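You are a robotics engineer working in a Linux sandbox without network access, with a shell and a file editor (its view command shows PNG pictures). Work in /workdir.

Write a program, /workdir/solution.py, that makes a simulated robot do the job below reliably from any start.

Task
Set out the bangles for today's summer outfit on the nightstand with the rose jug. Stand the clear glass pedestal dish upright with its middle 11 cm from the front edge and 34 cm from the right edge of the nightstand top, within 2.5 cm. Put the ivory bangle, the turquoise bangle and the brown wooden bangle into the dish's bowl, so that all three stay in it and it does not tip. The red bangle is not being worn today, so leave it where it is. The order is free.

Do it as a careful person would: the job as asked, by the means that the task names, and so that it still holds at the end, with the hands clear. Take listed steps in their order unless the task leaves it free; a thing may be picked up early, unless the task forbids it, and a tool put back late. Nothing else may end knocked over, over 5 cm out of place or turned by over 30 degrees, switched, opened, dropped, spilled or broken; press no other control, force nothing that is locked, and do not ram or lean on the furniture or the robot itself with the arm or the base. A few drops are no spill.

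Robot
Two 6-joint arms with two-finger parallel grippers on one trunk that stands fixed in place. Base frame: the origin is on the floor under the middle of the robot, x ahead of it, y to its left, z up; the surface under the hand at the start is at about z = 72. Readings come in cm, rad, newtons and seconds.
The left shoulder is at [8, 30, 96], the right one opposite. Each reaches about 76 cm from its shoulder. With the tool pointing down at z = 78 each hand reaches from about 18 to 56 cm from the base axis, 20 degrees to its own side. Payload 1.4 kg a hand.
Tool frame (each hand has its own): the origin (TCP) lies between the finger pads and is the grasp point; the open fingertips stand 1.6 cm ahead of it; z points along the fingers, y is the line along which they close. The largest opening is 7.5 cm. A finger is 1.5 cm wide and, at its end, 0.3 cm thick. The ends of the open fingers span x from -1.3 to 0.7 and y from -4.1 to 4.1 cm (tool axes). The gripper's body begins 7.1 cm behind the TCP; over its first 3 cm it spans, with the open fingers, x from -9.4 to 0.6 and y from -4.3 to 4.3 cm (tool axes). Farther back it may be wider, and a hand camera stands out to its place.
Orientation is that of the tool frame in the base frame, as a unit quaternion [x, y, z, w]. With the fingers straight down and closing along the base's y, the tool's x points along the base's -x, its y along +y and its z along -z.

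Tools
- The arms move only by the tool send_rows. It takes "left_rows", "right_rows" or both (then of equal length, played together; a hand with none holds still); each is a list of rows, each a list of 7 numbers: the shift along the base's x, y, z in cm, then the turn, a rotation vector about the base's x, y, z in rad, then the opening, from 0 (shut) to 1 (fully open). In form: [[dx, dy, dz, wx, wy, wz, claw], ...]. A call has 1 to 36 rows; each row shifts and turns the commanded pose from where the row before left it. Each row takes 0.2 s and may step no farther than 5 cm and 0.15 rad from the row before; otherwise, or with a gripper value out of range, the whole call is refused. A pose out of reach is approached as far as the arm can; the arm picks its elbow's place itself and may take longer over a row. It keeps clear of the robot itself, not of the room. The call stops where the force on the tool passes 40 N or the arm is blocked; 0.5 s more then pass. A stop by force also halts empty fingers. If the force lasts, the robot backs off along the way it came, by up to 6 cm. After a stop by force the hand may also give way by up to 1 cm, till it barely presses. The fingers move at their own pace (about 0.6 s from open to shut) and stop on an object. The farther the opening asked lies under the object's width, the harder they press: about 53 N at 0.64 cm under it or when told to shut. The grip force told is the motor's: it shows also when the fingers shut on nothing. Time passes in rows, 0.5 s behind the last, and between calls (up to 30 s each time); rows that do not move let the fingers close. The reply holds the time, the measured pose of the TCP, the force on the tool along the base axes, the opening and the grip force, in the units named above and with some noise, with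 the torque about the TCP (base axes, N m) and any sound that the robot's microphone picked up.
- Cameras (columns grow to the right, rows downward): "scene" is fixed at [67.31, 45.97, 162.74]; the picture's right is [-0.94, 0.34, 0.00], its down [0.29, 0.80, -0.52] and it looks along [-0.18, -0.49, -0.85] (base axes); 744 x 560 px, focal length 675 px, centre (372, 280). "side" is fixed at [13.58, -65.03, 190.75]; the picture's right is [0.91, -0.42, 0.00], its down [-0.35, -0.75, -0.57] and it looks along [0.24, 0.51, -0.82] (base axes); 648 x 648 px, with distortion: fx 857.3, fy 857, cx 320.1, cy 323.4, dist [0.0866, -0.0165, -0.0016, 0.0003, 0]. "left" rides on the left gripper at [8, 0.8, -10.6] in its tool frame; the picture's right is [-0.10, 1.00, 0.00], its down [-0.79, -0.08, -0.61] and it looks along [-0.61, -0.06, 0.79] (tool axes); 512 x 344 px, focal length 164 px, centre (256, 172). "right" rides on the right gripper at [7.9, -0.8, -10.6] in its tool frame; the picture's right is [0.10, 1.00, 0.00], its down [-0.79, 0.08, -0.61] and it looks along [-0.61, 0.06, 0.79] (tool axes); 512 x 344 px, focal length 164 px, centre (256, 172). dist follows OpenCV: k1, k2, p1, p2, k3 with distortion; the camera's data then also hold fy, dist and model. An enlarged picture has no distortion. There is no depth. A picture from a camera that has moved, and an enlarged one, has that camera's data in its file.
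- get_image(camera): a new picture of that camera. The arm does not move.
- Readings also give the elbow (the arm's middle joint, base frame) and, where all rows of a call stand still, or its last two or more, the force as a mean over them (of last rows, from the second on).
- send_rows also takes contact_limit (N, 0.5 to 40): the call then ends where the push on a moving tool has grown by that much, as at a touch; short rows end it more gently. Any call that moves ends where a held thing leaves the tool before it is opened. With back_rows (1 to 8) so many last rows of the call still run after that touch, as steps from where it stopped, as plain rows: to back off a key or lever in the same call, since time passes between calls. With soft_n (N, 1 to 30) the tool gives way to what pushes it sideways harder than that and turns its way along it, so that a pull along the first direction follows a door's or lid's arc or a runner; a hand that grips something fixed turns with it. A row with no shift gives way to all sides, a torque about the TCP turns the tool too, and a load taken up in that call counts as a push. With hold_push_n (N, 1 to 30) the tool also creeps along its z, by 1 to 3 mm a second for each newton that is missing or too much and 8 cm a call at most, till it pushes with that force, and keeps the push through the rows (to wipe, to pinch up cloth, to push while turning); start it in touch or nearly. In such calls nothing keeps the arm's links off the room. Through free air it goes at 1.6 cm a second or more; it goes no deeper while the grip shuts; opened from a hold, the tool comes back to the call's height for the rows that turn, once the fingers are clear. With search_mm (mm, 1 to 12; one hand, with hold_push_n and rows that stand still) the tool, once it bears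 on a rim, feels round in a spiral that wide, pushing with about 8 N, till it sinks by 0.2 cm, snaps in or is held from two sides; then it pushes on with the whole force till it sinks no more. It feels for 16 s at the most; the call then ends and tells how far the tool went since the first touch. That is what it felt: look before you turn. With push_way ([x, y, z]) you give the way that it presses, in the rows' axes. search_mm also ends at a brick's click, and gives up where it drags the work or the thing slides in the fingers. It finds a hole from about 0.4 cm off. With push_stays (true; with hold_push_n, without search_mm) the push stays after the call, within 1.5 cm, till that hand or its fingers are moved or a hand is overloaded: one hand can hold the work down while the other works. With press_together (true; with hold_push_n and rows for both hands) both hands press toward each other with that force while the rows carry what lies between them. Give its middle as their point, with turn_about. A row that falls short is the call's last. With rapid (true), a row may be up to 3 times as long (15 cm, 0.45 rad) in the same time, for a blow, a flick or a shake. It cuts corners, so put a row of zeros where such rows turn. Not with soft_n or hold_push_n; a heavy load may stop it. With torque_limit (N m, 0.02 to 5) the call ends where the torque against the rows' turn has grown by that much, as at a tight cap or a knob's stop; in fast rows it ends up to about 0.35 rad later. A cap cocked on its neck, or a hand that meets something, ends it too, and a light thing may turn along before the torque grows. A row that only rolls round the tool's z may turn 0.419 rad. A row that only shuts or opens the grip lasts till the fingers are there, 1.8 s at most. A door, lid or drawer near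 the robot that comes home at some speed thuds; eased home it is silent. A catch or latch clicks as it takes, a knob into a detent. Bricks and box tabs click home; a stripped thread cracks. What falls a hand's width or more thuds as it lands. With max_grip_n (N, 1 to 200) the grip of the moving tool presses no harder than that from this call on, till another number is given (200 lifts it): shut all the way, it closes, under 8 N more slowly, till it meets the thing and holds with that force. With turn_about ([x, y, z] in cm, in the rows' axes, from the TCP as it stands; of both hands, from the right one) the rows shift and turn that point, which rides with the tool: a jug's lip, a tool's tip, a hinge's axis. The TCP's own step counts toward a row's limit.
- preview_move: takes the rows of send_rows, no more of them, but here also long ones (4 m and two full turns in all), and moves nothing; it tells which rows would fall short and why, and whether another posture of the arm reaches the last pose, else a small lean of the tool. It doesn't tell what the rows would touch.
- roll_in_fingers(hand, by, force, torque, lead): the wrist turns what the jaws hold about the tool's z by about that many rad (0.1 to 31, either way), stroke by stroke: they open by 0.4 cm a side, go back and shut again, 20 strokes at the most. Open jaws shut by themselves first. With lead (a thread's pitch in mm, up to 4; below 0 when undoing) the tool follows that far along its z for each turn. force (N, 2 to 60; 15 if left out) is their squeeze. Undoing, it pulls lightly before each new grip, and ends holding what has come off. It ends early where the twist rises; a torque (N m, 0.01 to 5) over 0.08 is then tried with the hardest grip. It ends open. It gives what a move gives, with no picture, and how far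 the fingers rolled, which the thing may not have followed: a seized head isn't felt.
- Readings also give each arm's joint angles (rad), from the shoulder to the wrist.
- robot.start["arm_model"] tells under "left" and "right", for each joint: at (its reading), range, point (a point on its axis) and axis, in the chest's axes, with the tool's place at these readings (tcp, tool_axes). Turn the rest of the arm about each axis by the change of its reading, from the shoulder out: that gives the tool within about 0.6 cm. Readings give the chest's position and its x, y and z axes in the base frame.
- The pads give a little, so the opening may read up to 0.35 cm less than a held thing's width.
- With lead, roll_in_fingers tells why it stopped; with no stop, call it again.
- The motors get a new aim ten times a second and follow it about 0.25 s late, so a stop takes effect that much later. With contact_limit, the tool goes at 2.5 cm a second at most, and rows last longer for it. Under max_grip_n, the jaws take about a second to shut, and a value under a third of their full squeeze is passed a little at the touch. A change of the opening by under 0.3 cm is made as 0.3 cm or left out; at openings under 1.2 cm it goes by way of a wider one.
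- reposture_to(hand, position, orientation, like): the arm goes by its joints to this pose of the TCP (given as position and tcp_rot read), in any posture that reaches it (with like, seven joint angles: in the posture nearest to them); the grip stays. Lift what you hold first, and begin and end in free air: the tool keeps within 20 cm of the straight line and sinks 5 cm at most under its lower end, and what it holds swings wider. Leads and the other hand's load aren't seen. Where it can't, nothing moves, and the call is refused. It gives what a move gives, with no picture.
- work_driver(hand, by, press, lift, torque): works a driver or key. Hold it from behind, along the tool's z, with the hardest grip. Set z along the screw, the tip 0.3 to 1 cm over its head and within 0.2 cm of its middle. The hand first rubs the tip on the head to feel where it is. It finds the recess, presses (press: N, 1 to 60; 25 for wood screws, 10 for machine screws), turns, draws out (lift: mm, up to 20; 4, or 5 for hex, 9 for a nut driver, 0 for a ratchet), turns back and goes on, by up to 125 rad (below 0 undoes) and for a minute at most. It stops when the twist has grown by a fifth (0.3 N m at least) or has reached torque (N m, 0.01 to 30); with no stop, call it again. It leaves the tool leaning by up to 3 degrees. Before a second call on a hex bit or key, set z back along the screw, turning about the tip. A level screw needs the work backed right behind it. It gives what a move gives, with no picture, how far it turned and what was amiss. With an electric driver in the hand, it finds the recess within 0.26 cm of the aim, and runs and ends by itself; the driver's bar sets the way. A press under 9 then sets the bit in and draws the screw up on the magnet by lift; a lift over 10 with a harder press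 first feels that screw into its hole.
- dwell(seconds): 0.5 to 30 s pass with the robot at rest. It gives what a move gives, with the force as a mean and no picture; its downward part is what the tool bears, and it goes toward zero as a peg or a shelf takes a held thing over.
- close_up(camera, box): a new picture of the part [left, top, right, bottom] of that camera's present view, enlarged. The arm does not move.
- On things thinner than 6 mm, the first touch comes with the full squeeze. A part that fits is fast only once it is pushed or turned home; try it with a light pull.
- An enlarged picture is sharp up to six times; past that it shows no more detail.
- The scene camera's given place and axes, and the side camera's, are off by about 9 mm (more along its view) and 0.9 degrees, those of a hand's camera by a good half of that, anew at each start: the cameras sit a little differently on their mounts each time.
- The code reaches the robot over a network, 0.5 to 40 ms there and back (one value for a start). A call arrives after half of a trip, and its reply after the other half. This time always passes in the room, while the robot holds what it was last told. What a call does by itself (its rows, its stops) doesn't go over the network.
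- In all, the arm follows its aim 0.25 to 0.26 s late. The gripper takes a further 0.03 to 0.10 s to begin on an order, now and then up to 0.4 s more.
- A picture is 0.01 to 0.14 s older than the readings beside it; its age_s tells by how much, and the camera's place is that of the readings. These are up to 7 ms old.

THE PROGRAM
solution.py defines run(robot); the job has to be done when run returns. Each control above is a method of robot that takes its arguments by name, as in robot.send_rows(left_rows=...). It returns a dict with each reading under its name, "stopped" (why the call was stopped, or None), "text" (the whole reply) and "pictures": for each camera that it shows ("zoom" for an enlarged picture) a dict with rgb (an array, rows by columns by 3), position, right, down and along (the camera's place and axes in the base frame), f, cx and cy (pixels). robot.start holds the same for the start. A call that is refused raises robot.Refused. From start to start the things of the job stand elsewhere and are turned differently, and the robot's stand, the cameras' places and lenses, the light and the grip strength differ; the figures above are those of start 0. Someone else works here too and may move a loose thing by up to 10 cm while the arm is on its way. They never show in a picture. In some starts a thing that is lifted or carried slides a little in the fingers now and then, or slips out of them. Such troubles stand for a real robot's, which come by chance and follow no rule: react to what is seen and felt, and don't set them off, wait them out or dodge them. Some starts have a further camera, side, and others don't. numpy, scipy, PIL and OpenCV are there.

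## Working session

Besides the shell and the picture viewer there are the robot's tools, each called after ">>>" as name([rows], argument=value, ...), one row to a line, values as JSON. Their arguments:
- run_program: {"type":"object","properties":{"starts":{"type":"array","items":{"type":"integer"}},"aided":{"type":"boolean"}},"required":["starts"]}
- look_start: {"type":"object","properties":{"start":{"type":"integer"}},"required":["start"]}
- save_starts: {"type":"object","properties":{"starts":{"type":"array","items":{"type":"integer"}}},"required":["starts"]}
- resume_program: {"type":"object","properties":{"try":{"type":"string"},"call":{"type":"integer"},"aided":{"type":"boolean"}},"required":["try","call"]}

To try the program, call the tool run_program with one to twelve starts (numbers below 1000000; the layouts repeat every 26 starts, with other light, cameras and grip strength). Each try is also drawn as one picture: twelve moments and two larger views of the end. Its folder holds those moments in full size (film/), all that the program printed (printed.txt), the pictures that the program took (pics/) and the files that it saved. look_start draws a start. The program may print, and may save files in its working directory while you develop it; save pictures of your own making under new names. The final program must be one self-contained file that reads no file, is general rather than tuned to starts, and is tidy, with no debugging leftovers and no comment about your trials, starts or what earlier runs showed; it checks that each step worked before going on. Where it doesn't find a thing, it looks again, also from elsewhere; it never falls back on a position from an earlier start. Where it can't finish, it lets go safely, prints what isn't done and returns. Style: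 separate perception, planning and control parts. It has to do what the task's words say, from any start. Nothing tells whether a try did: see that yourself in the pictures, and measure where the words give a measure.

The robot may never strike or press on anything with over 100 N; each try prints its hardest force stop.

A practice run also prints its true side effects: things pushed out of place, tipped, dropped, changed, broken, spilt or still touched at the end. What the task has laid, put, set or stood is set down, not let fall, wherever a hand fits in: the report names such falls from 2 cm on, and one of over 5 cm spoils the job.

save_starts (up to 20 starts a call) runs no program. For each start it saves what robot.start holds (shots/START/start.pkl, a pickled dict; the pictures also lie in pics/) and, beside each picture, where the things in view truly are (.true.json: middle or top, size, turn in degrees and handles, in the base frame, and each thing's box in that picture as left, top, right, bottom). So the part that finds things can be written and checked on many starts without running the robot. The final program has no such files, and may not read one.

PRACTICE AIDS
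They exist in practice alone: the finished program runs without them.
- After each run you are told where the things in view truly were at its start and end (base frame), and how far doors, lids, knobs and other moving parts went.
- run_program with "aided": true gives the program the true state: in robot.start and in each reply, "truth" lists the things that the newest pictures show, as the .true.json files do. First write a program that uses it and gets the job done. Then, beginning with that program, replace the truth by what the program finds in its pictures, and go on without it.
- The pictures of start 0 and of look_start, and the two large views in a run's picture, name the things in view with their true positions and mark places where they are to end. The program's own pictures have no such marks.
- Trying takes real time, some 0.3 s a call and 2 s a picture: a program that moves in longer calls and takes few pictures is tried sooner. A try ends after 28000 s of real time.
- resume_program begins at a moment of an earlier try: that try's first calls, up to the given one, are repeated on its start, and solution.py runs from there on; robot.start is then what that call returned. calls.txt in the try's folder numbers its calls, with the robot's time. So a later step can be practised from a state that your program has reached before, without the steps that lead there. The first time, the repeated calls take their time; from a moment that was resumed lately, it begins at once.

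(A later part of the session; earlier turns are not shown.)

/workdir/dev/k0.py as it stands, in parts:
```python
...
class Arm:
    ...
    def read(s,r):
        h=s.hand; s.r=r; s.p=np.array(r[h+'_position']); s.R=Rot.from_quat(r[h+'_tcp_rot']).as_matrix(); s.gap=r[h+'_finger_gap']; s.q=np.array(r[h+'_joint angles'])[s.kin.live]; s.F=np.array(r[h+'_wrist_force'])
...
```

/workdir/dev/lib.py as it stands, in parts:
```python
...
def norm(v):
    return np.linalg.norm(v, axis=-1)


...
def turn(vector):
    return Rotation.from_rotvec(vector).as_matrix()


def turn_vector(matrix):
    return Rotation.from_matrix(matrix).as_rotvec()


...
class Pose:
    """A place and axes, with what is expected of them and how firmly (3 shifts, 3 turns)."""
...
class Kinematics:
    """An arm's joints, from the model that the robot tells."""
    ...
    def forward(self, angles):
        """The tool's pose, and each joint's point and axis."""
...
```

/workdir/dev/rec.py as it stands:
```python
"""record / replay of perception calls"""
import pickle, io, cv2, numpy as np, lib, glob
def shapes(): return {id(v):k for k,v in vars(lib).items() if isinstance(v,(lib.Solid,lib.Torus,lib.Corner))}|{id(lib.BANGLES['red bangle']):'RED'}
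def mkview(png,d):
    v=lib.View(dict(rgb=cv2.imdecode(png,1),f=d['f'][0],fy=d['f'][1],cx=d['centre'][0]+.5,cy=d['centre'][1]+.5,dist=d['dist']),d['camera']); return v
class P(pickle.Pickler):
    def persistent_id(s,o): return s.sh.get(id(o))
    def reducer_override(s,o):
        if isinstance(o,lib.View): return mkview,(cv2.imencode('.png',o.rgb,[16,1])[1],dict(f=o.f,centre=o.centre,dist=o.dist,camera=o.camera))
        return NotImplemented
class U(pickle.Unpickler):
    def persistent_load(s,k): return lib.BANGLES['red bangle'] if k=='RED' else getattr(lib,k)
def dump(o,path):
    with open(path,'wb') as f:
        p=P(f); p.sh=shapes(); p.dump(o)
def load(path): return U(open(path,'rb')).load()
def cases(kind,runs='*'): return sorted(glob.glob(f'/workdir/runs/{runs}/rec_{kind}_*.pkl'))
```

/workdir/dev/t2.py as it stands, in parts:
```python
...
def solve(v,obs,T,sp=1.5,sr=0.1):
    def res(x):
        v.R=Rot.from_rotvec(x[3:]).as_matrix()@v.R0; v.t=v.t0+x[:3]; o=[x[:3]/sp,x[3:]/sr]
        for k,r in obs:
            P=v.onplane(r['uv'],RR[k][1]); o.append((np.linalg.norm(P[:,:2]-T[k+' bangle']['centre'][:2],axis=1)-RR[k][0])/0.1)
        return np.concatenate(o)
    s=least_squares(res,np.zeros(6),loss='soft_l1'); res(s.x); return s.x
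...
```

View /workdir/view/a.jpg

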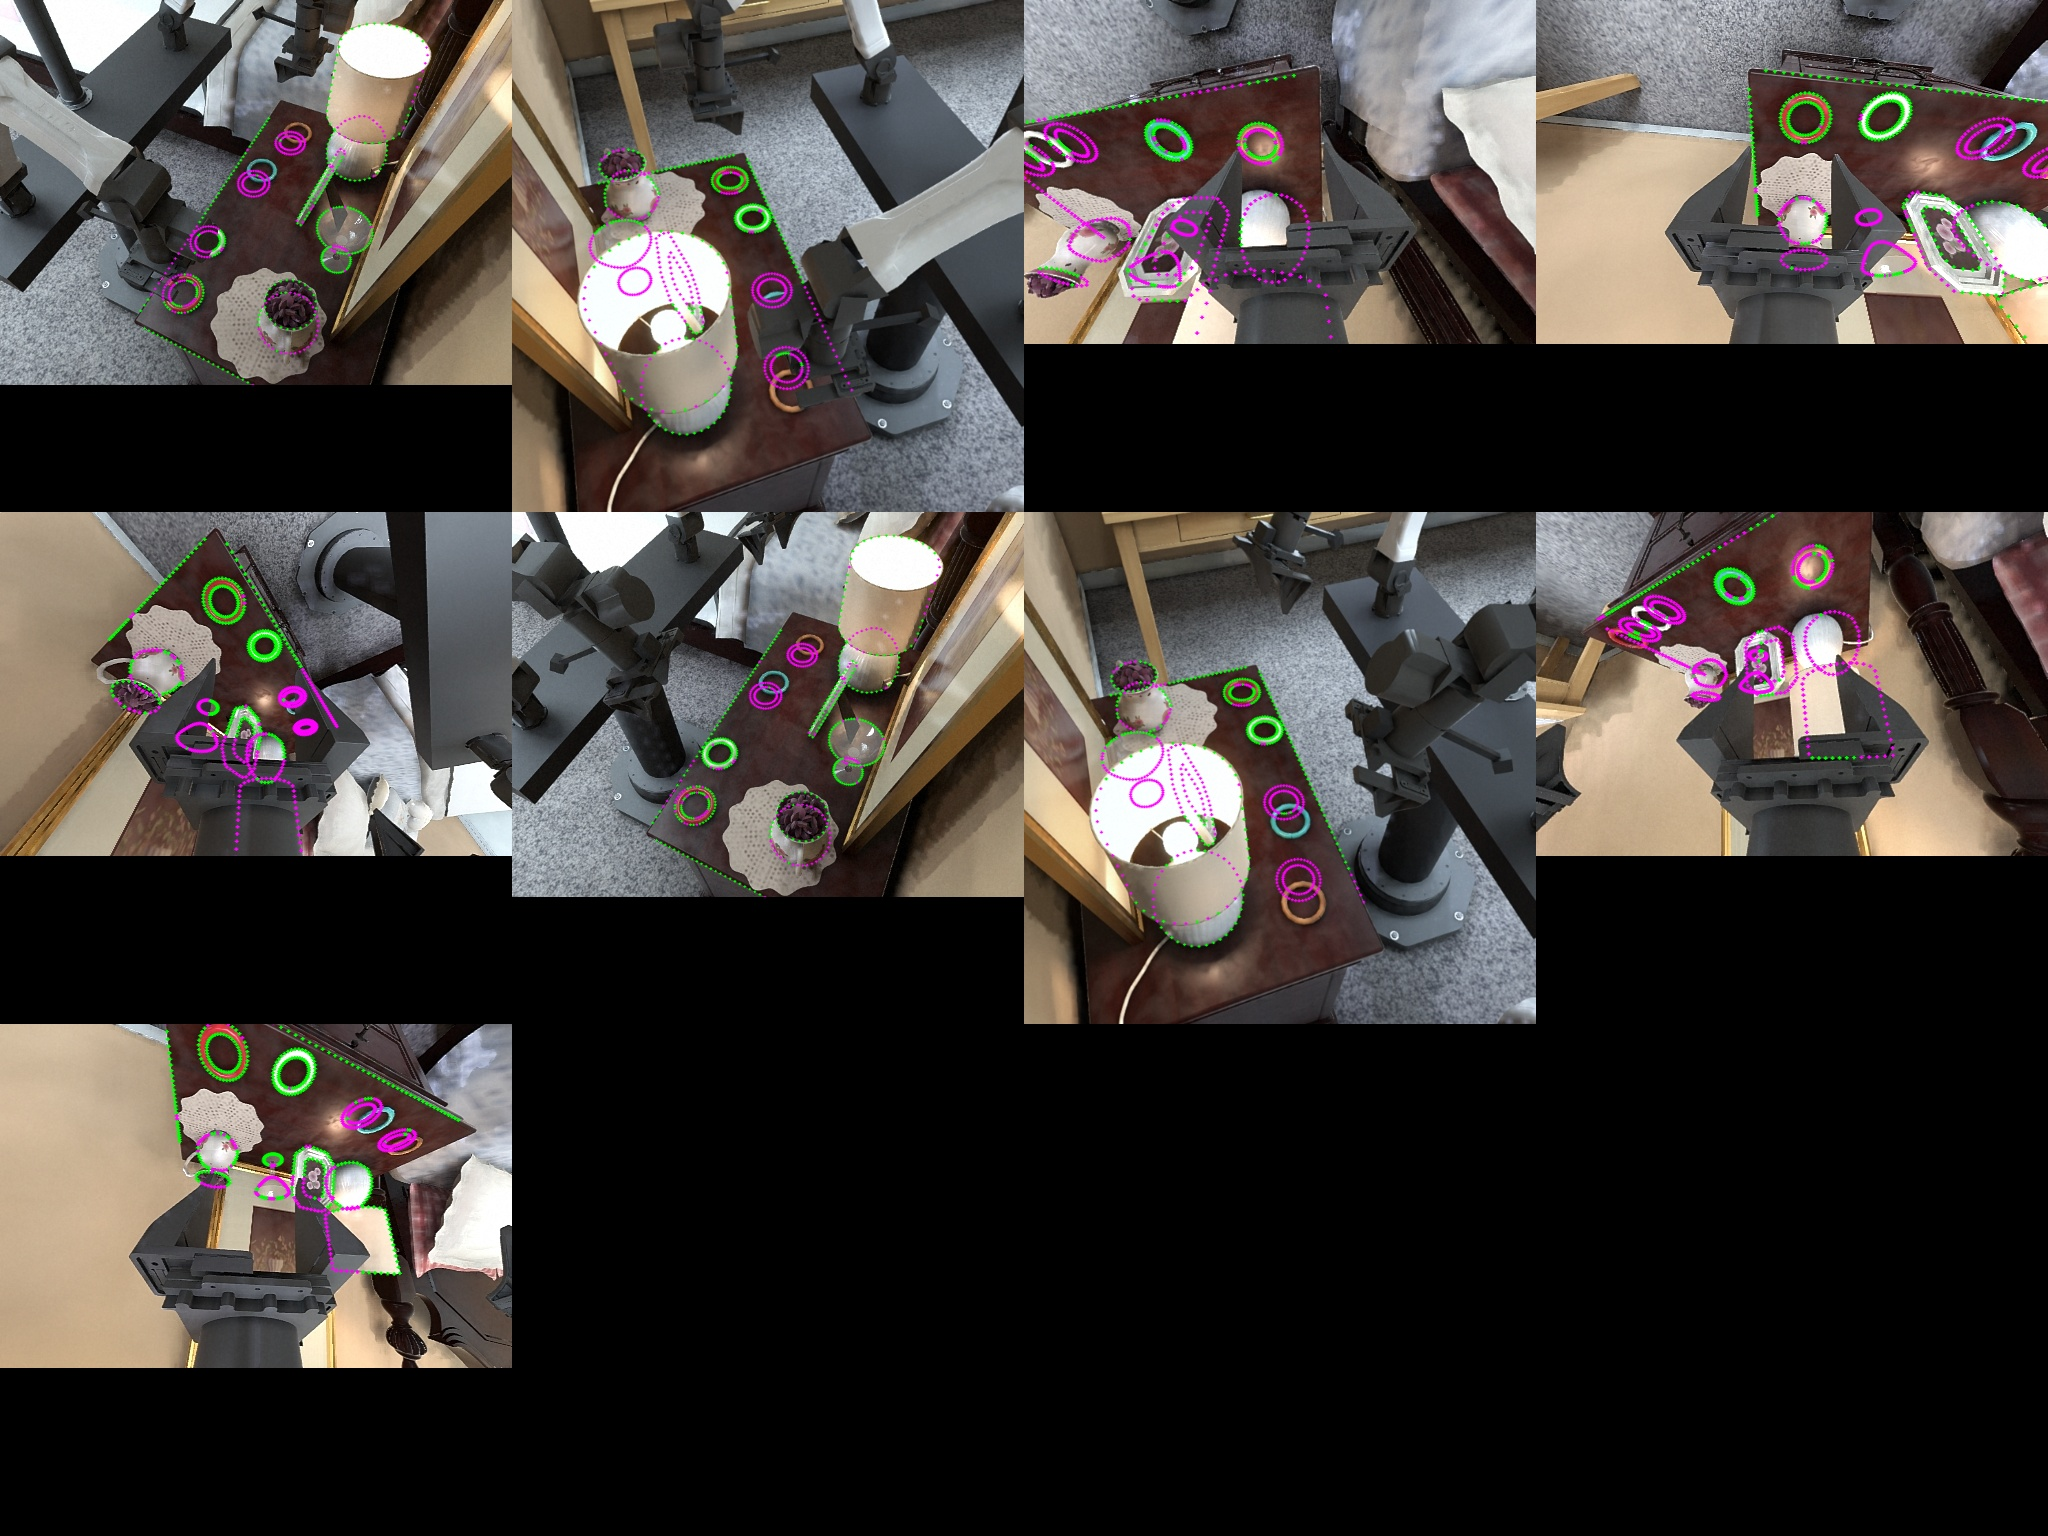

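```bash
cd /workdir && cat > dev/mv.sh <<'E'
awk -v a=$2 -v b=$3 '$1>=a && $1<=b' /workdir/runs/$1/moves.txt | sed -e 's/  */ /g' -e 's/\[ /[/g' -e 's/ \]/]/g' -e 's/ n=/ n/' | cut -d' ' -f1,4- 
E
chmod +x dev/mv.sh; dev/mv.sh 013_start5 56 86; echo; dev/mv.sh 013_start5 174 212
```

```text
56 n11 cmd [-3.92 -5.84 0.06] [-0.8 3. 3.6] got [-3.79 -5.71 0.6] at [60.39 -20.48 86.42] F [7.9 1.9 -3.2] gap 0.37 ([63.5, -16.4, 79.4], 3)
57 n1 cmd [-0.13 -0.13 -0.54] [-1.1 0.5 0.7] got [-0.13 -0.13 -0.13] at [60.26 -20.61 86.29] F [4.9 2. -0.4] gap 0.37 ([63.3, -16.5, 79.2], 3)
58 n1 cmd [0. -0. -0.41] [-0.1 0.3 -0.3] got [-0.04 0.04 -0.07] at [60.22 -20.57 86.22] F [-0.8 -0.4 -1.7] gap 0.37 ([63.3, -16.5, 79.2], 3)
61 n15 cmd [-10.29 -0.84 -1.07] [-0.7 -4.5 3.5] got [-10.13 -1.06 -0.89] at [50.09 -21.63 85.33] F [6.3 1.3 -4.1] gap 0.37 ([53.5, -17.6, 78.5], 2)
64 n17 cmd [-6.73 9.17 -0.23] [0.1 -0.2 4.3] got [-6.59 8.91 -0.01] at [43.5 -12.72 85.32] F [4. 0.2 -2.2] gap 0.37 ([46.8, -8.7, 78.6], 3)
67 n1 cmd [0.39 0.08 0.37] [0.9 1.6 -0.] got [-0.12 0.09 -0.02] at [43.38 -12.63 85.3] F [-0.6 0.9 -4.2] gap 0.37 ([46.4, -8.5, 78.5], 1)
68 n2 cmd [0.51 -0.01 0.39] [0.6 -0.4 -0.1] got [0.31 -0.06 0.24] at [43.69 -12.69 85.54] F [-2.1 0.4 -3.5] gap 0.37 ([46.7, -8.4, 78.8], 1)
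69 n1 cmd [0.1 0.03 -0.25] [0. 0. 0.] got [0.06 -0.01 0.02] at [43.75 -12.7 85.56] F [-2.3 -1. -1.7] gap 0.37 ([46.8, -8.4, 78.8], 1)
70 n1 cmd [0.07 0.03 -0.25] [0. 0. 0.] got [0.15 0.04 0.05] at [43.9 -12.66 85.61] F [-3.8 -1.3 -0.5] gap 0.37 ([47.0, -8.4, 78.9], 1)
71 n1 cmd [-0.01 0.01 -0.25] [0. 0. 0.] got [0.06 0.06 -0.31] at [43.96 -12.6 85.3] F [-1.2 -0.1 -1.2] gap 0.37 ([47.0, -8.3, 78.6], 1)
72 n1 cmd [-0.04 -0.02 -0.25] [0. 0. 0.] got [0.14 0.04 -0.01] at [44.1 -12.56 85.29] F [-0.6 0.3 0.6] gap 0.37 ([47.2, -8.3, 78.6], 2)
73 n1 cmd [-0.11 -0.04 -0.25] [0. 0. 0.] got [0.15 0.07 0.01] at [44.25 -12.49 85.3] F [-0.3 0.8 1.7] gap 0.37 ([47.4, -8.2, 78.7], 2)
74 n1 cmd [-0.18 -0.07 -0.25] [0. 0. 0.] got [-0.06 0.01 -0.13] at [44.19 -12.48 85.17] F [0.2 0.3 1.5] gap 0.37 ([47.4, -8.2, 78.5], 2)
75 n1 cmd [-0.15 -0.08 -0.25] [0. 0. 0.] got [0.01 -0.02 -0.01] at [44.2 -12.5 85.16] F [0.7 0.3 0.8] gap 0.37 ([47.4, -8.2, 78.6], 2)
76 n1 cmd [-0.16 -0.07 -0.25] [0. 0. 0.] got [-0.03 0.05 -0.02] at [44.17 -12.45 85.14] F [-1. -0.3 3.1] gap 0.38 ([47.4, -8.1, 78.6], 2)
77 n1 cmd [-0.14 -0.09 -0.25] [0. 0. 0.] got [0.01 -0.07 -0.01] at [44.18 -12.52 85.13] F [-0.8 -0.9 3.5] gap 0.38 ([47.4, -8.1, 78.6], 3)
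78 n1 cmd [-0.15 -0.06 -0.25] [0. 0. 0.] got [-0.04 0.03 -0.01] at [44.14 -12.49 85.12] F [-0.5 -0.3 4.8] gap 0.38 ([47.4, -8.1, 78.6], 3)
79 n1 cmd [-0.13 -0.07 -0.25] [0. 0. 0.] got [-0.02 -0.01 0.02] at [44.12 -12.5 85.14] F [-1. -1.3 4.7] gap 0.38 ([47.4, -8.1, 78.6], 3)
80 n1 cmd [-0.12 -0.07 -0.25] [0. 0. 0.] got [-0.01 -0.03 -0.02] at [44.11 -12.53 85.12] F [-1.9 0.3 6.5] gap 0.38 ([47.4, -8.1, 78.6], 3)
81 n1 cmd [-0.11 -0.05 -0.25] [0. 0. 0.] got [0.09 0.02 -0.08] at [44.2 -12.51 85.04] F [-1.6 -1. 5.8] gap 0.38 ([47.5, -8.0, 78.6], 4)
82 n1 cmd [-0.16 -0.06 -0.25] [0. 0. 0.] got [-0.08 0.01 0.02] at [44.12 -12.5 85.06] F [-1.4 -0.4 7.5] gap 0.38 ([47.5, -8.0, 78.6], 4)
83 n1 cmd [0. 0. 0.] [0. 0. 0.] got [0.01 0.03 0.05] at [44.13 -12.47 85.11] F [0.5 -0.5 1.2] gap 3.58 ([48.0, -7.9, 78.4], 0)
84 n1 cmd [0. 0. 0.] [0. 0. 0.] got [-0.01 0. 0.] at [44.12 -12.47 85.11] F [-0.4 0.8 -0.1] gap 3.58 ([48.0, -7.9, 78.4], 0)
85 n8 cmd [-4.59 -0.82 3.78] [0. 0. 0.] got [-4.68 -0.93 2.56] at [39.44 -13.4 87.67] F [3.3 0.1 -2.7] gap 3.58 ([48.0, -7.9, 78.4], 0)
86 n2 cmd [0.09 0.11 1.22] [-0. -1.4 -0.2] got [-0.22 0. 0.81] at [39.22 -13.4 88.48] F [2.3 -0.8 -1.9] gap 3.58 ([48.0, -7.9, 78.4], 0)

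175 n6 cmd [-0.02 -0.07 -5.44] [-0.1 0.4 -0.2] got [0.42 0.15 -5.17] at [42.36 -23.15 76.5] F [-0.6 -0.1 2.6] gap 3.58 ([41.6, -20.0, 72.5], 0)
176 n1 cmd [-0.44 -0.22 -0.27] [-0.1 0. -0.3] got [-0.48 -0.21 -0.44] at [41.88 -23.36 76.06] F [1.4 0.4 -0.3] gap 3.58 ([41.6, -20.0, 72.5], 0)
179 n1 cmd [0.1 -0.01 -0.82] [-0.1 0.1 -0.2] got [0.03 -0.07 -0.69] at [41.91 -23.43 75.37] F [0.9 0.1 2.] gap 3.58 ([41.6, -20.0, 72.5], 0)
180 n1 cmd [0.03 0.03 -0.25] [0. 0. 0.] got [0.02 0.05 -0.27] at [41.93 -23.38 75.1] F [-0.8 0.4 2.4] gap 3.58 ([41.6, -20.0, 72.5], 0)
181 n1 cmd [0.02 0. -0.25] [0. 0. 0.] got [0. -0.05 -0.32] at [41.93 -23.43 74.78] F [-0.9 0. 1.8] gap 3.58 ([41.6, -20.0, 72.5], 0)
182 n1 cmd [0.02 0.03 -0.25] [0. 0. 0.] got [0.06 0.01 -0.19] at [41.99 -23.42 74.59] F [-0.2 -0.5 2.] gap 3.58 ([41.6, -20.0, 72.5], 0)
183 n1 cmd [-0.01 0.02 -0.25] [0. 0. 0.] got [-0.02 0.03 -0.24] at [41.97 -23.39 74.35] F [-1.2 0.2 1.6] gap 3.58 ([41.6, -20.0, 72.5], 0)
184 n1 cmd [0. 0.01 -0.25] [0. 0. 0.] got [0.07 0.02 -0.16] at [42.04 -23.37 74.19] F [-0.1 -0.1 1.8] gap 3.58 ([41.6, -20.0, 72.5], 0)
185 n1 cmd [-0.03 -0. -0.25] [0. 0. 0.] got [0.02 0.02 -0.2] at [42.06 -23.35 73.99] F [0.5 1. 2.5] gap 3.58 ([41.6, -20.0, 72.5], 0)
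186 n1 cmd [0. 0. -0.25] [0. 0. 0.] got [0.01 0.02 -0.23] at [42.07 -23.33 73.76] F [0.3 0.2 4.1] gap 3.58 ([41.6, -20.0, 72.5], 0)
187 n1 cmd [0. 0. -0.25] [0. 0. 0.] got [0. 0. -0.01] at [42.07 -23.33 73.75] F [-1.7 -0.8 5.] gap 3.58 ([41.6, -20.0, 72.5], 0)
188 n1 cmd [0. 0. -0.25] [0. 0. 0.] got [0. -0.01 -0.02] at [42.07 -23.34 73.73] F [-1. -1.1 7.3] gap 3.58 ([41.6, -20.0, 72.5], 0)
189 n1 cmd [0. 0. 0.] [0. 0. 0.] got [0.12 -0.01 0.] at [42.19 -23.35 73.73] F [-4.2 -0.4 6.9] gap 1.04 ([41.8, -20.0, 72.5], 0)
190 n1 cmd [0. 0. 0.] [0. 0. 0.] got [0. 0. 0.] at [42.19 -23.35 73.73] F [-3.8 -0.4 6.2] gap 1.04 ([41.8, -20.0, 72.5], 0)
191 n5 cmd [0. 0. 2.5] [0. 0. 0.] got [-0.8 -0.09 0.9] at [41.39 -23.44 74.63] F [1.1 0.1 -2.7] gap 1.02 ([40.9, -20.2, 73.3], 2)
192 n3 cmd [0.8 0.09 1.6] [0.2 -1.7 0.] got [0.63 0.07 1.45] at [42.02 -23.37 76.08] F [0.8 1.4 -4.2] gap 1.02 ([41.5, -20.1, 74.8], 0)
194 n9 cmd [2.66 0.85 12.85] [-0. -0.3 11.1] got [3.01 0.73 13.65] at [45.03 -22.64 89.73] F [-7.5 -0.9 -2.4] gap 1.02 ([43.9, -19.6, 88.4], 1)
195 n1 cmd [-0.35 0.12 -0.8] [-0.2 0.9 0.4] got [-0.06 0.15 -0.37] at [44.97 -22.49 89.36] F [1.5 -1. 1.7] gap 1.02 ([43.9, -19.5, 88.1], 1)
199 n11 cmd [3.69 10.27 -0.4] [-0. 0.2 0.6] got [3.64 10.21 -0.68] at [48.61 -12.28 88.68] F [-6.3 -3.3 -1.2] gap 1.02 ([47.5, -9.3, 87.4], 1)
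203 n2 cmd [0.03 0.09 -1.55] [-0.5 0.3 -0.9] got [0.26 0.15 -1.11] at [48.87 -12.13 87.57] F [-1.1 -0.7 0.9] gap 1.02 ([47.8, -9.2, 86.2], 1)
204 n1 cmd [-0.23 -0.06 -0.44] [-0.3 0.4 -0.1] got [-0.26 -0.12 -0.76] at [48.61 -12.25 86.81] F [-6.1 -2.4 0.4] gap 1.02 ([47.5, -9.3, 85.4], 0)
205 n1 cmd [0.03 0.06 0.32] [0.2 -0.4 0.2] got [-0.03 0.06 0.04] at [48.58 -12.19 86.85] F [-3.6 -2.2 -0.8] gap 1.02 ([47.5, -9.3, 85.5], 0)
209 n3 cmd [-0.09 0.31 -1.] [0.2 -0.4 0.3] got [0. 0.36 -0.59] at [48.58 -11.83 86.26] F [0.4 -0.2 1.3] gap 1.02 ([47.5, -8.9, 84.9], 1)
210 n1 cmd [-0.09 -0.05 -0.41] [-0.1 0.3 0.1] got [-0.19 -0.08 -0.48] at [48.39 -11.91 85.78] F [1.1 0.9 1.] gap 1.02 ([47.3, -9.0, 84.4], 0)
211 n1 cmd [0. 0. 0.] [0. 0. 0.] got [0. -0.02 -0.02] at [48.39 -11.93 85.76] F [-1.5 -0.9 0.8] gap 1.82 ([47.5, -9.1, 83.1], 4)
212 n1 cmd [0. 0. 0.] [0. 0. 0.] got [0. 0. 0.] at [48.39 -11.93 85.76] F [-2. -1.5 1.1] gap 1.82 ([47.5, -9.1, 83.1], 4)
```

```bash
cd /workdir && cat > dev/frame.py <<'E'
import sys; sys.path.insert(0,'/workdir/dev')
import rec,glob,numpy as np
for d in sorted(glob.glob('/workdir/runs/'+sys.argv[1])):
    fs=sorted(glob.glob(d+'/rec_*.pkl'),key=lambda f:f[-7:-4]); last={}
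    for f in fs:
        c=rec.load(f)
        for k in ('white octagonal photo frame','lace doily','rose jug','right bedside lamp','red bangle'):
            t=c['truth'].get(k)
            if t is None: continue
            s={a:b for a,b in t.items() if a in('centre','yaw','tilt','turn','corners')}
            if k in last and last[k]!=s: print(d[-11:],f[-16:],k[:10],str(s)[:150])
            last[k]=s
E
python dev/frame.py '013_start23'; grep "  way\|PLAN\|held" runs/013_start23/log.txt | awk -F'[][ ]' '$2>=107 && $2<=150' | tail -8 | cut -c1-200; dev/mv.sh 013_start23 120 142;  grep "  way\|PLAN\|held\|track" runs/012_start8/log.txt | sed -n 7,18p | cut -c1-200
```

```text
013_start23 rec_held_131.pkl white octa {'centre': [61.5, 3.4, 81.5], 'yaw': -94.0, 'tilt': 0}
013_start23 rec_held_139.pkl lace doily {'centre': [60.5, -25.5, 72.1], 'corners': [[72.3, -25.5, 72.1], [60.4, -13.9, 72.4], [48.7, -25.5, 72.1], [60.5, -37.3, 72.1]]}
013_start23 rec_held_142.pkl lace doily {'centre': [60.5, -25.5, 72.1], 'corners': [[72.3, -25.5, 72.1], [60.5, -13.8, 72.1], [48.7, -25.5, 72.1], [60.5, -37.3, 72.1]]}
[107 114s]   way [66.6 -7.9 85.3] [array([ 50.5, -21.3,  85.3]), array([ 52.5, -17.3,  85.3]), array([47.5, -7.5, 85. ])] cost 449 clear 0.1
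[107 114s] PLAN dish right 0.8 0.6 1.0 4.9
[110 121s]   way [ 35.3 -22.8 100.2] [array([ 42.6, -18.3,  97.2]), array([ 49.9, -13.9,  94.1]), array([57.2, -9.5, 91.1])] cost 29 clear 5.1
[131 140s] held 0.45 [ 6.73 -2.14 10.99] d [ 0.14  0.16 -0.06] lean 2.1 TRUE [66.2, -3.7, 79.6] 1
[131 140s]   way [63.8 -7.4 85.6] [array([ 64.8, -11.7,  85.6]), array([ 53. , -17.2,  85.6]), array([45.5, -7.3, 85.2])] cost 272 clear -0.1
[135 143s] held 0.65 [ 6.78 -2.1  10.92] d [ 0.05  0.04 -0.07] lean 0.8 TRUE [67.0, -7.6, 80.0] 1
[139 149s] held 0.66 [ 6.76 -2.06 10.9 ] d [-0.02  0.05 -0.02] lean 0.1 TRUE [54.7, -13.5, 79.4] 2
[142 154s] held 0.65 [ 6.75 -2.07 10.84] d [-0.01 -0.01 -0.07] lean 0.6 TRUE [46.9, -3.8, 79.6] 1
120 n5 cmd [2.92 1.11 -3.08] [0. -0.3 -0.8] got [2.89 1.12 -2.84] at [64.29 -7.75 84.17] F [-8.4 -3.2 0.2] gap 3.57 ([66.8, -3.7, 78.4], 0)
123 n1 cmd [-0.04 -0.03 -0.25] [0.5 0.4 -1.1] got [0.27 -0.06 0.08] at [64.56 -7.81 84.25] F [-10.5 -2.8 1.1] gap 3.57 ([66.8, -3.7, 78.4], 0)
124 n1 cmd [-0.31 0.03 -0.33] [-0.5 0.6 -0.1] got [-0.23 0.07 -0.43] at [64.33 -7.74 83.82] F [-4.3 -2.1 1.4] gap 3.57 ([66.8, -3.7, 78.4], 0)
125 n1 cmd [0. 0. 0.] [0. 0. 0.] got [0.01 0. 0.] at [64.34 -7.74 83.82] F [-4.6 -2.1 1.4] gap 0.47 ([66.5, -3.5, 78.5], 2)
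126 n1 cmd [0. 0. 0.] [0. 0. 0.] got [0. 0. 0.] at [64.34 -7.74 83.82] F [-4.4 -2.6 1.4] gap 0.47 ([66.5, -3.5, 78.5], 2)
127 n3 cmd [0. 0. 1.4] [0. 0. 0.] got [-0.3 -0.05 0.13] at [64.04 -7.79 83.95] F [3.4 0. -2.1] gap 0.47 ([66.1, -3.7, 78.5], 1)
128 n3 cmd [0.3 0.05 1.27] [0.5 -1.2 0.2] got [-0.05 0.01 0.07] at [63.99 -7.78 84.02] F [9.6 1.8 -3.4] gap 0.47 ([66.0, -3.7, 78.5], 1)
129 n3 cmd [0.35 0.04 1.2] [0.6 -1.5 0.1] got [-0.11 -0.13 0.09] at [63.88 -7.91 84.11] F [3.2 0.7 -5.] gap 0.47 ([65.8, -3.7, 78.5], 0)
130 n3 cmd [0.46 0.17 1.11] [0.7 -1.5 -0.1] got [0.27 0.08 1.05] at [64.15 -7.83 85.16] F [5.2 1.5 -3.1] gap 0.47 ([66.2, -3.7, 79.6], 1)
132 n7 cmd [1.33 -4.28 0.18] [-0.4 1.6 3.3] got [1.58 -3.83 2.14] at [65.73 -11.66 87.3] F [-10.4 -0.9 -2.4] gap 0.47 ([67.5, -7.1, 81.9], 2)
133 n3 cmd [-0.25 -0.45 -1.96] [-0.9 1.7 0.7] got [-0.25 -0.42 -1.8] at [65.48 -12.08 85.5] F [-13.1 -1.7 -2.1] gap 0.47 ([67.0, -7.6, 80.0], 1)
136 n20 cmd [-12.11 -5.61 -0.58] [-1.8 -1.1 3.7] got [-12.27 -5.69 -1.37] at [53.21 -17.77 84.13] F [3.9 1.1 -3.7] gap 0.47 ([54.5, -13.4, 78.6], 1)
137 n2 cmd [0.16 0.08 0.79] [-0.2 -1.2 0.4] got [0.1 -0.01 0.74] at [53.31 -17.78 84.87] F [5.7 1.3 -3.6] gap 0.47 ([54.7, -13.5, 79.4], 2)
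140 n18 cmd [-7.56 9.89 0.14] [1.5 0.8 3.7] got [-7.49 9.6 0.23] at [45.82 -8.18 85.1] F [3.1 0.6 -3.8] gap 0.47 ([46.9, -3.8, 79.6], 1)
[25 19s] PLAN dish right 0.6 0.85 1.0 8.1
[27 46s]   way [ 35.  -22.4 100.1] [array([ 40.4, -17.7,  96.6]), array([ 45.8, -13.1,  93.1]), array([51.2, -8.4, 89.5])] cost 25 clear 3.9
[31 49s] track dish True [63.01 -6.17 71.97] 0.47 cam [-0.08 -0.41 -0.16] [ 0.1 -0.5  0.7] TRUE [63.0, -6.5, 78.4] 0
[34 51s] track dish True [62.96 -6.17 71.97] 0.46 cam [-0.17  0.08 -0.02] [-0.1 -0.2  0.3] TRUE [63.0, -6.5, 78.4] 0
[37 53s] track dish True [62.94 -6.14 71.97] 0.48 cam [-0.01  0.04  0.1 ] [0.2 0.1 0. ] TRUE [63.0, -6.5, 78.4] 0
[48 64s] held 0.44 [ 8.98 -1.58  9.94] d [0.11 0.79 0.88] lean 6.1 TRUE [62.6, -6.1, 79.8] 4
[48 64s]   way [58.8 -8.4 85.5] [array([ 51.7, -15.5,  85.5]), array([ 44.6, -15.9,  85.5]), array([37.6, -6.9, 85.4])] cost 146 clear 0.1
[53 69s] held 0.44 [ 8.98 -1.57  9.92] d [-0.    0.01 -0.02] lean 0.3 TRUE [54.7, -12.0, 80.6] 9
[57 74s] held 0.39 [ 8.96 -1.6   9.86] d [-0.01 -0.03 -0.06] lean 0.6 TRUE [47.5, -12.5, 80.1] 9
[60 78s] held 0.38 [ 8.99 -1.58  9.8 ] d [ 0.02  0.02 -0.07] lean 0.6 TRUE [40.1, -3.6, 79.5] 8
[75 91s]   way [33.5 -6.6 87.5] [array([ 33.2, -14.6,  95.3]), array([ 33.9, -17.4,  97. ]), array([ 35., -23., 100.])] cost 24 clear 2.8
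[83 96s] PLAN ivory bangle right 0.3 0.4 -1.0 10.7
```

```bash
cd /workdir/dev && cat > lag.py <<'E'
import re,sys,glob,numpy as np,lib
from lib import *
from common import load
np.set_printoptions(precision=4,suppress=True,linewidth=200)
st,_=load(0)
def data(run,side):
    K=Kinematics(st,side); model=st['arm_model'][side]; live=[i for i,(a,b) in enumerate(model['range']) if b>a]
    T=open(run+'/texts.txt').read(); q={}
    for m in re.finditer(r'^(\d+) (?:stopped.*\n)?clock.*?'+side+r'_joint angles: (\[.*?\])',T,re.S|re.M): q[int(m[1])]=np.array(eval(m[2]))[live]
    out=[]; last=None
    for l in open(run+'/moves.txt'):
        m=re.match(r'(\d+) \S+ (\w) n=(\d+) cmd \[(.*?)\] \[(.*?)\] got.*F \[(.*?)\] gap (\S+)',l); n=int(m[1])
        if m[2]!=side[0] or n not in q: continue
        d=np.array(m[4].split(),float); w=np.radians(np.array(m[5].split(),float))
        if last is not None:
            tool=K.forward(last)[0]; K2=K; a=last.copy(); pose=Pose(tool.p+d,turn(w)@tool.R)
            for _ in range(8):
                t,P,A=K.forward(a); J=np.vstack([np.cross(A,t.p-P).T,A.T]); a=a+np.linalg.solve(J,np.r_[pose.p-t.p,turn_vector(pose.R@t.R.T)])
            out.append((n,a-last,q[n]-last,float(m[7]),norm(d),norm(w)))
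        last=q[n]
    return out
if __name__=='__main__':
  for run in sorted(glob.glob('/workdir/runs/013*')):
    for side in('right','left'):
        D=data(run,side)
        if len(D)<40: continue
        C=np.array([d[1] for d in D]); G=np.array([d[2] for d in D]); small=np.array([d[4]<7 and d[5]<0.1 and d[3]>0.7 for d in D])
        res=[]
        for j in range(6):
            best=[]
            for b in np.arange(0,0.04,0.0005):
                s=0; e=[]
                for c,g in zip(C[:,j],G[:,j]):
                    s2=np.clip(s+c,-b,b); e.append(g-(c-(s2-s))); s=np.clip(s+c-g,-b,b) if abs(g)<0.004 else b*np.sign(g)
                best.append((np.sqrt(np.mean(np.array(e)[small]**2)),b))
            res.append((min(best)[1],min(best)[0],best[0][0]))
        res=np.array(res); print(run[-7:],side[0],'b',res[:,0],'rms',(res[:,1]*1000).round(1),'was',(res[:,2]*1000).round(1))
E
python lag.py
```

```text
start15 r b [0.005  0.0395 0.007  0.006  0.008  0.0095] rms [ 1.9  4.4  8.7 18.5  4.8  2.9] was [ 3.  13.5  9.2 19.6  5.6  5.4]
start17 r b [0.0015 0.0115 0.006  0.0075 0.0025 0.0015] rms [1.6 3.3 4.8 6.6 2.6 2.2] was [1.8 5.8 6.5 7.9 3.  2.5]
start17 l b [0.     0.015  0.008  0.0055 0.0025 0.0025] rms [1.3 3.9 4.8 5.6 2.  1.9] was [1.3 6.8 6.2 6.8 2.2 2.3]
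start19 r b [0.0035 0.0125 0.0055 0.0085 0.0045 0.005 ] rms [1.8 2.7 4.4 6.  3.  3. ] was [ 3.1  7.1  5.9 10.3  4.6  4.5]
start19 l b [0.     0.0015 0.0015 0.002  0.     0.002 ] rms [1.5 2.2 2.5 1.7 3.1 1.7] was [1.5 2.3 2.5 1.7 3.1 1.7]
start21 r b [0.0025 0.0135 0.005  0.0075 0.003  0.003 ] rms [1.9 4.3 6.  6.8 2.7 2.1] was [2.1 8.  7.3 8.1 2.9 2.6]
start21 l b [0.004  0.013  0.0055 0.0035 0.0055 0.0005] rms [1.2 3.6 3.3 5.8 2.1 1.9] was [1.4 6.3 4.8 6.5 2.7 1.9]
start23 r b [0.0045 0.0125 0.006  0.0085 0.0025 0.0055] rms [1.8 3.4 4.6 5.3 2.2 2.4] was [2.2 6.6 5.7 7.6 2.6 3. ]
start23 l b [0.0025 0.017  0.0075 0.0095 0.0085 0.0025] rms [1.8 5.3 4.9 9.7 7.4 2.1] was [ 2.   9.8  6.1 11.1  8.   2.4]
_start4 r b [0.     0.012  0.0065 0.0095 0.003  0.001 ] rms [2.  3.3 3.7 5.6 2.5 2.4] was [2.  6.3 5.2 8.1 3.2 2.5]
_start4 l b [0.002  0.018  0.0115 0.0065 0.0025 0.003 ] rms [1.8 2.7 4.3 6.4 2.1 2. ] was [1.8 7.3 6.2 7.4 2.3 2.6]
_start5 r b [0.003  0.0155 0.005  0.0035 0.004  0.002 ] rms [1.1 3.5 6.  6.3 2.2 1.9] was [1.5 9.1 7.2 6.9 2.8 2.2]
_start5 l b [0.0025 0.01   0.0075 0.006  0.005  0.0035] rms [1.6 4.5 3.7 5.1 2.9 1.7] was [2.  6.9 5.1 6.5 3.9 2.6]
_start7 r b [0.0015 0.015  0.007  0.003  0.0025 0.003 ] rms [1.5 3.6 4.8 6.  2.3 3. ] was [1.6 8.4 6.4 6.6 3.  3.5]
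_start7 l b [0.0005 0.016  0.0075 0.004  0.001  0.003 ] rms [1.1 4.5 2.7 5.1 1.6 1.5] was [1.1 7.9 4.2 6.  1.7 1.9]
```

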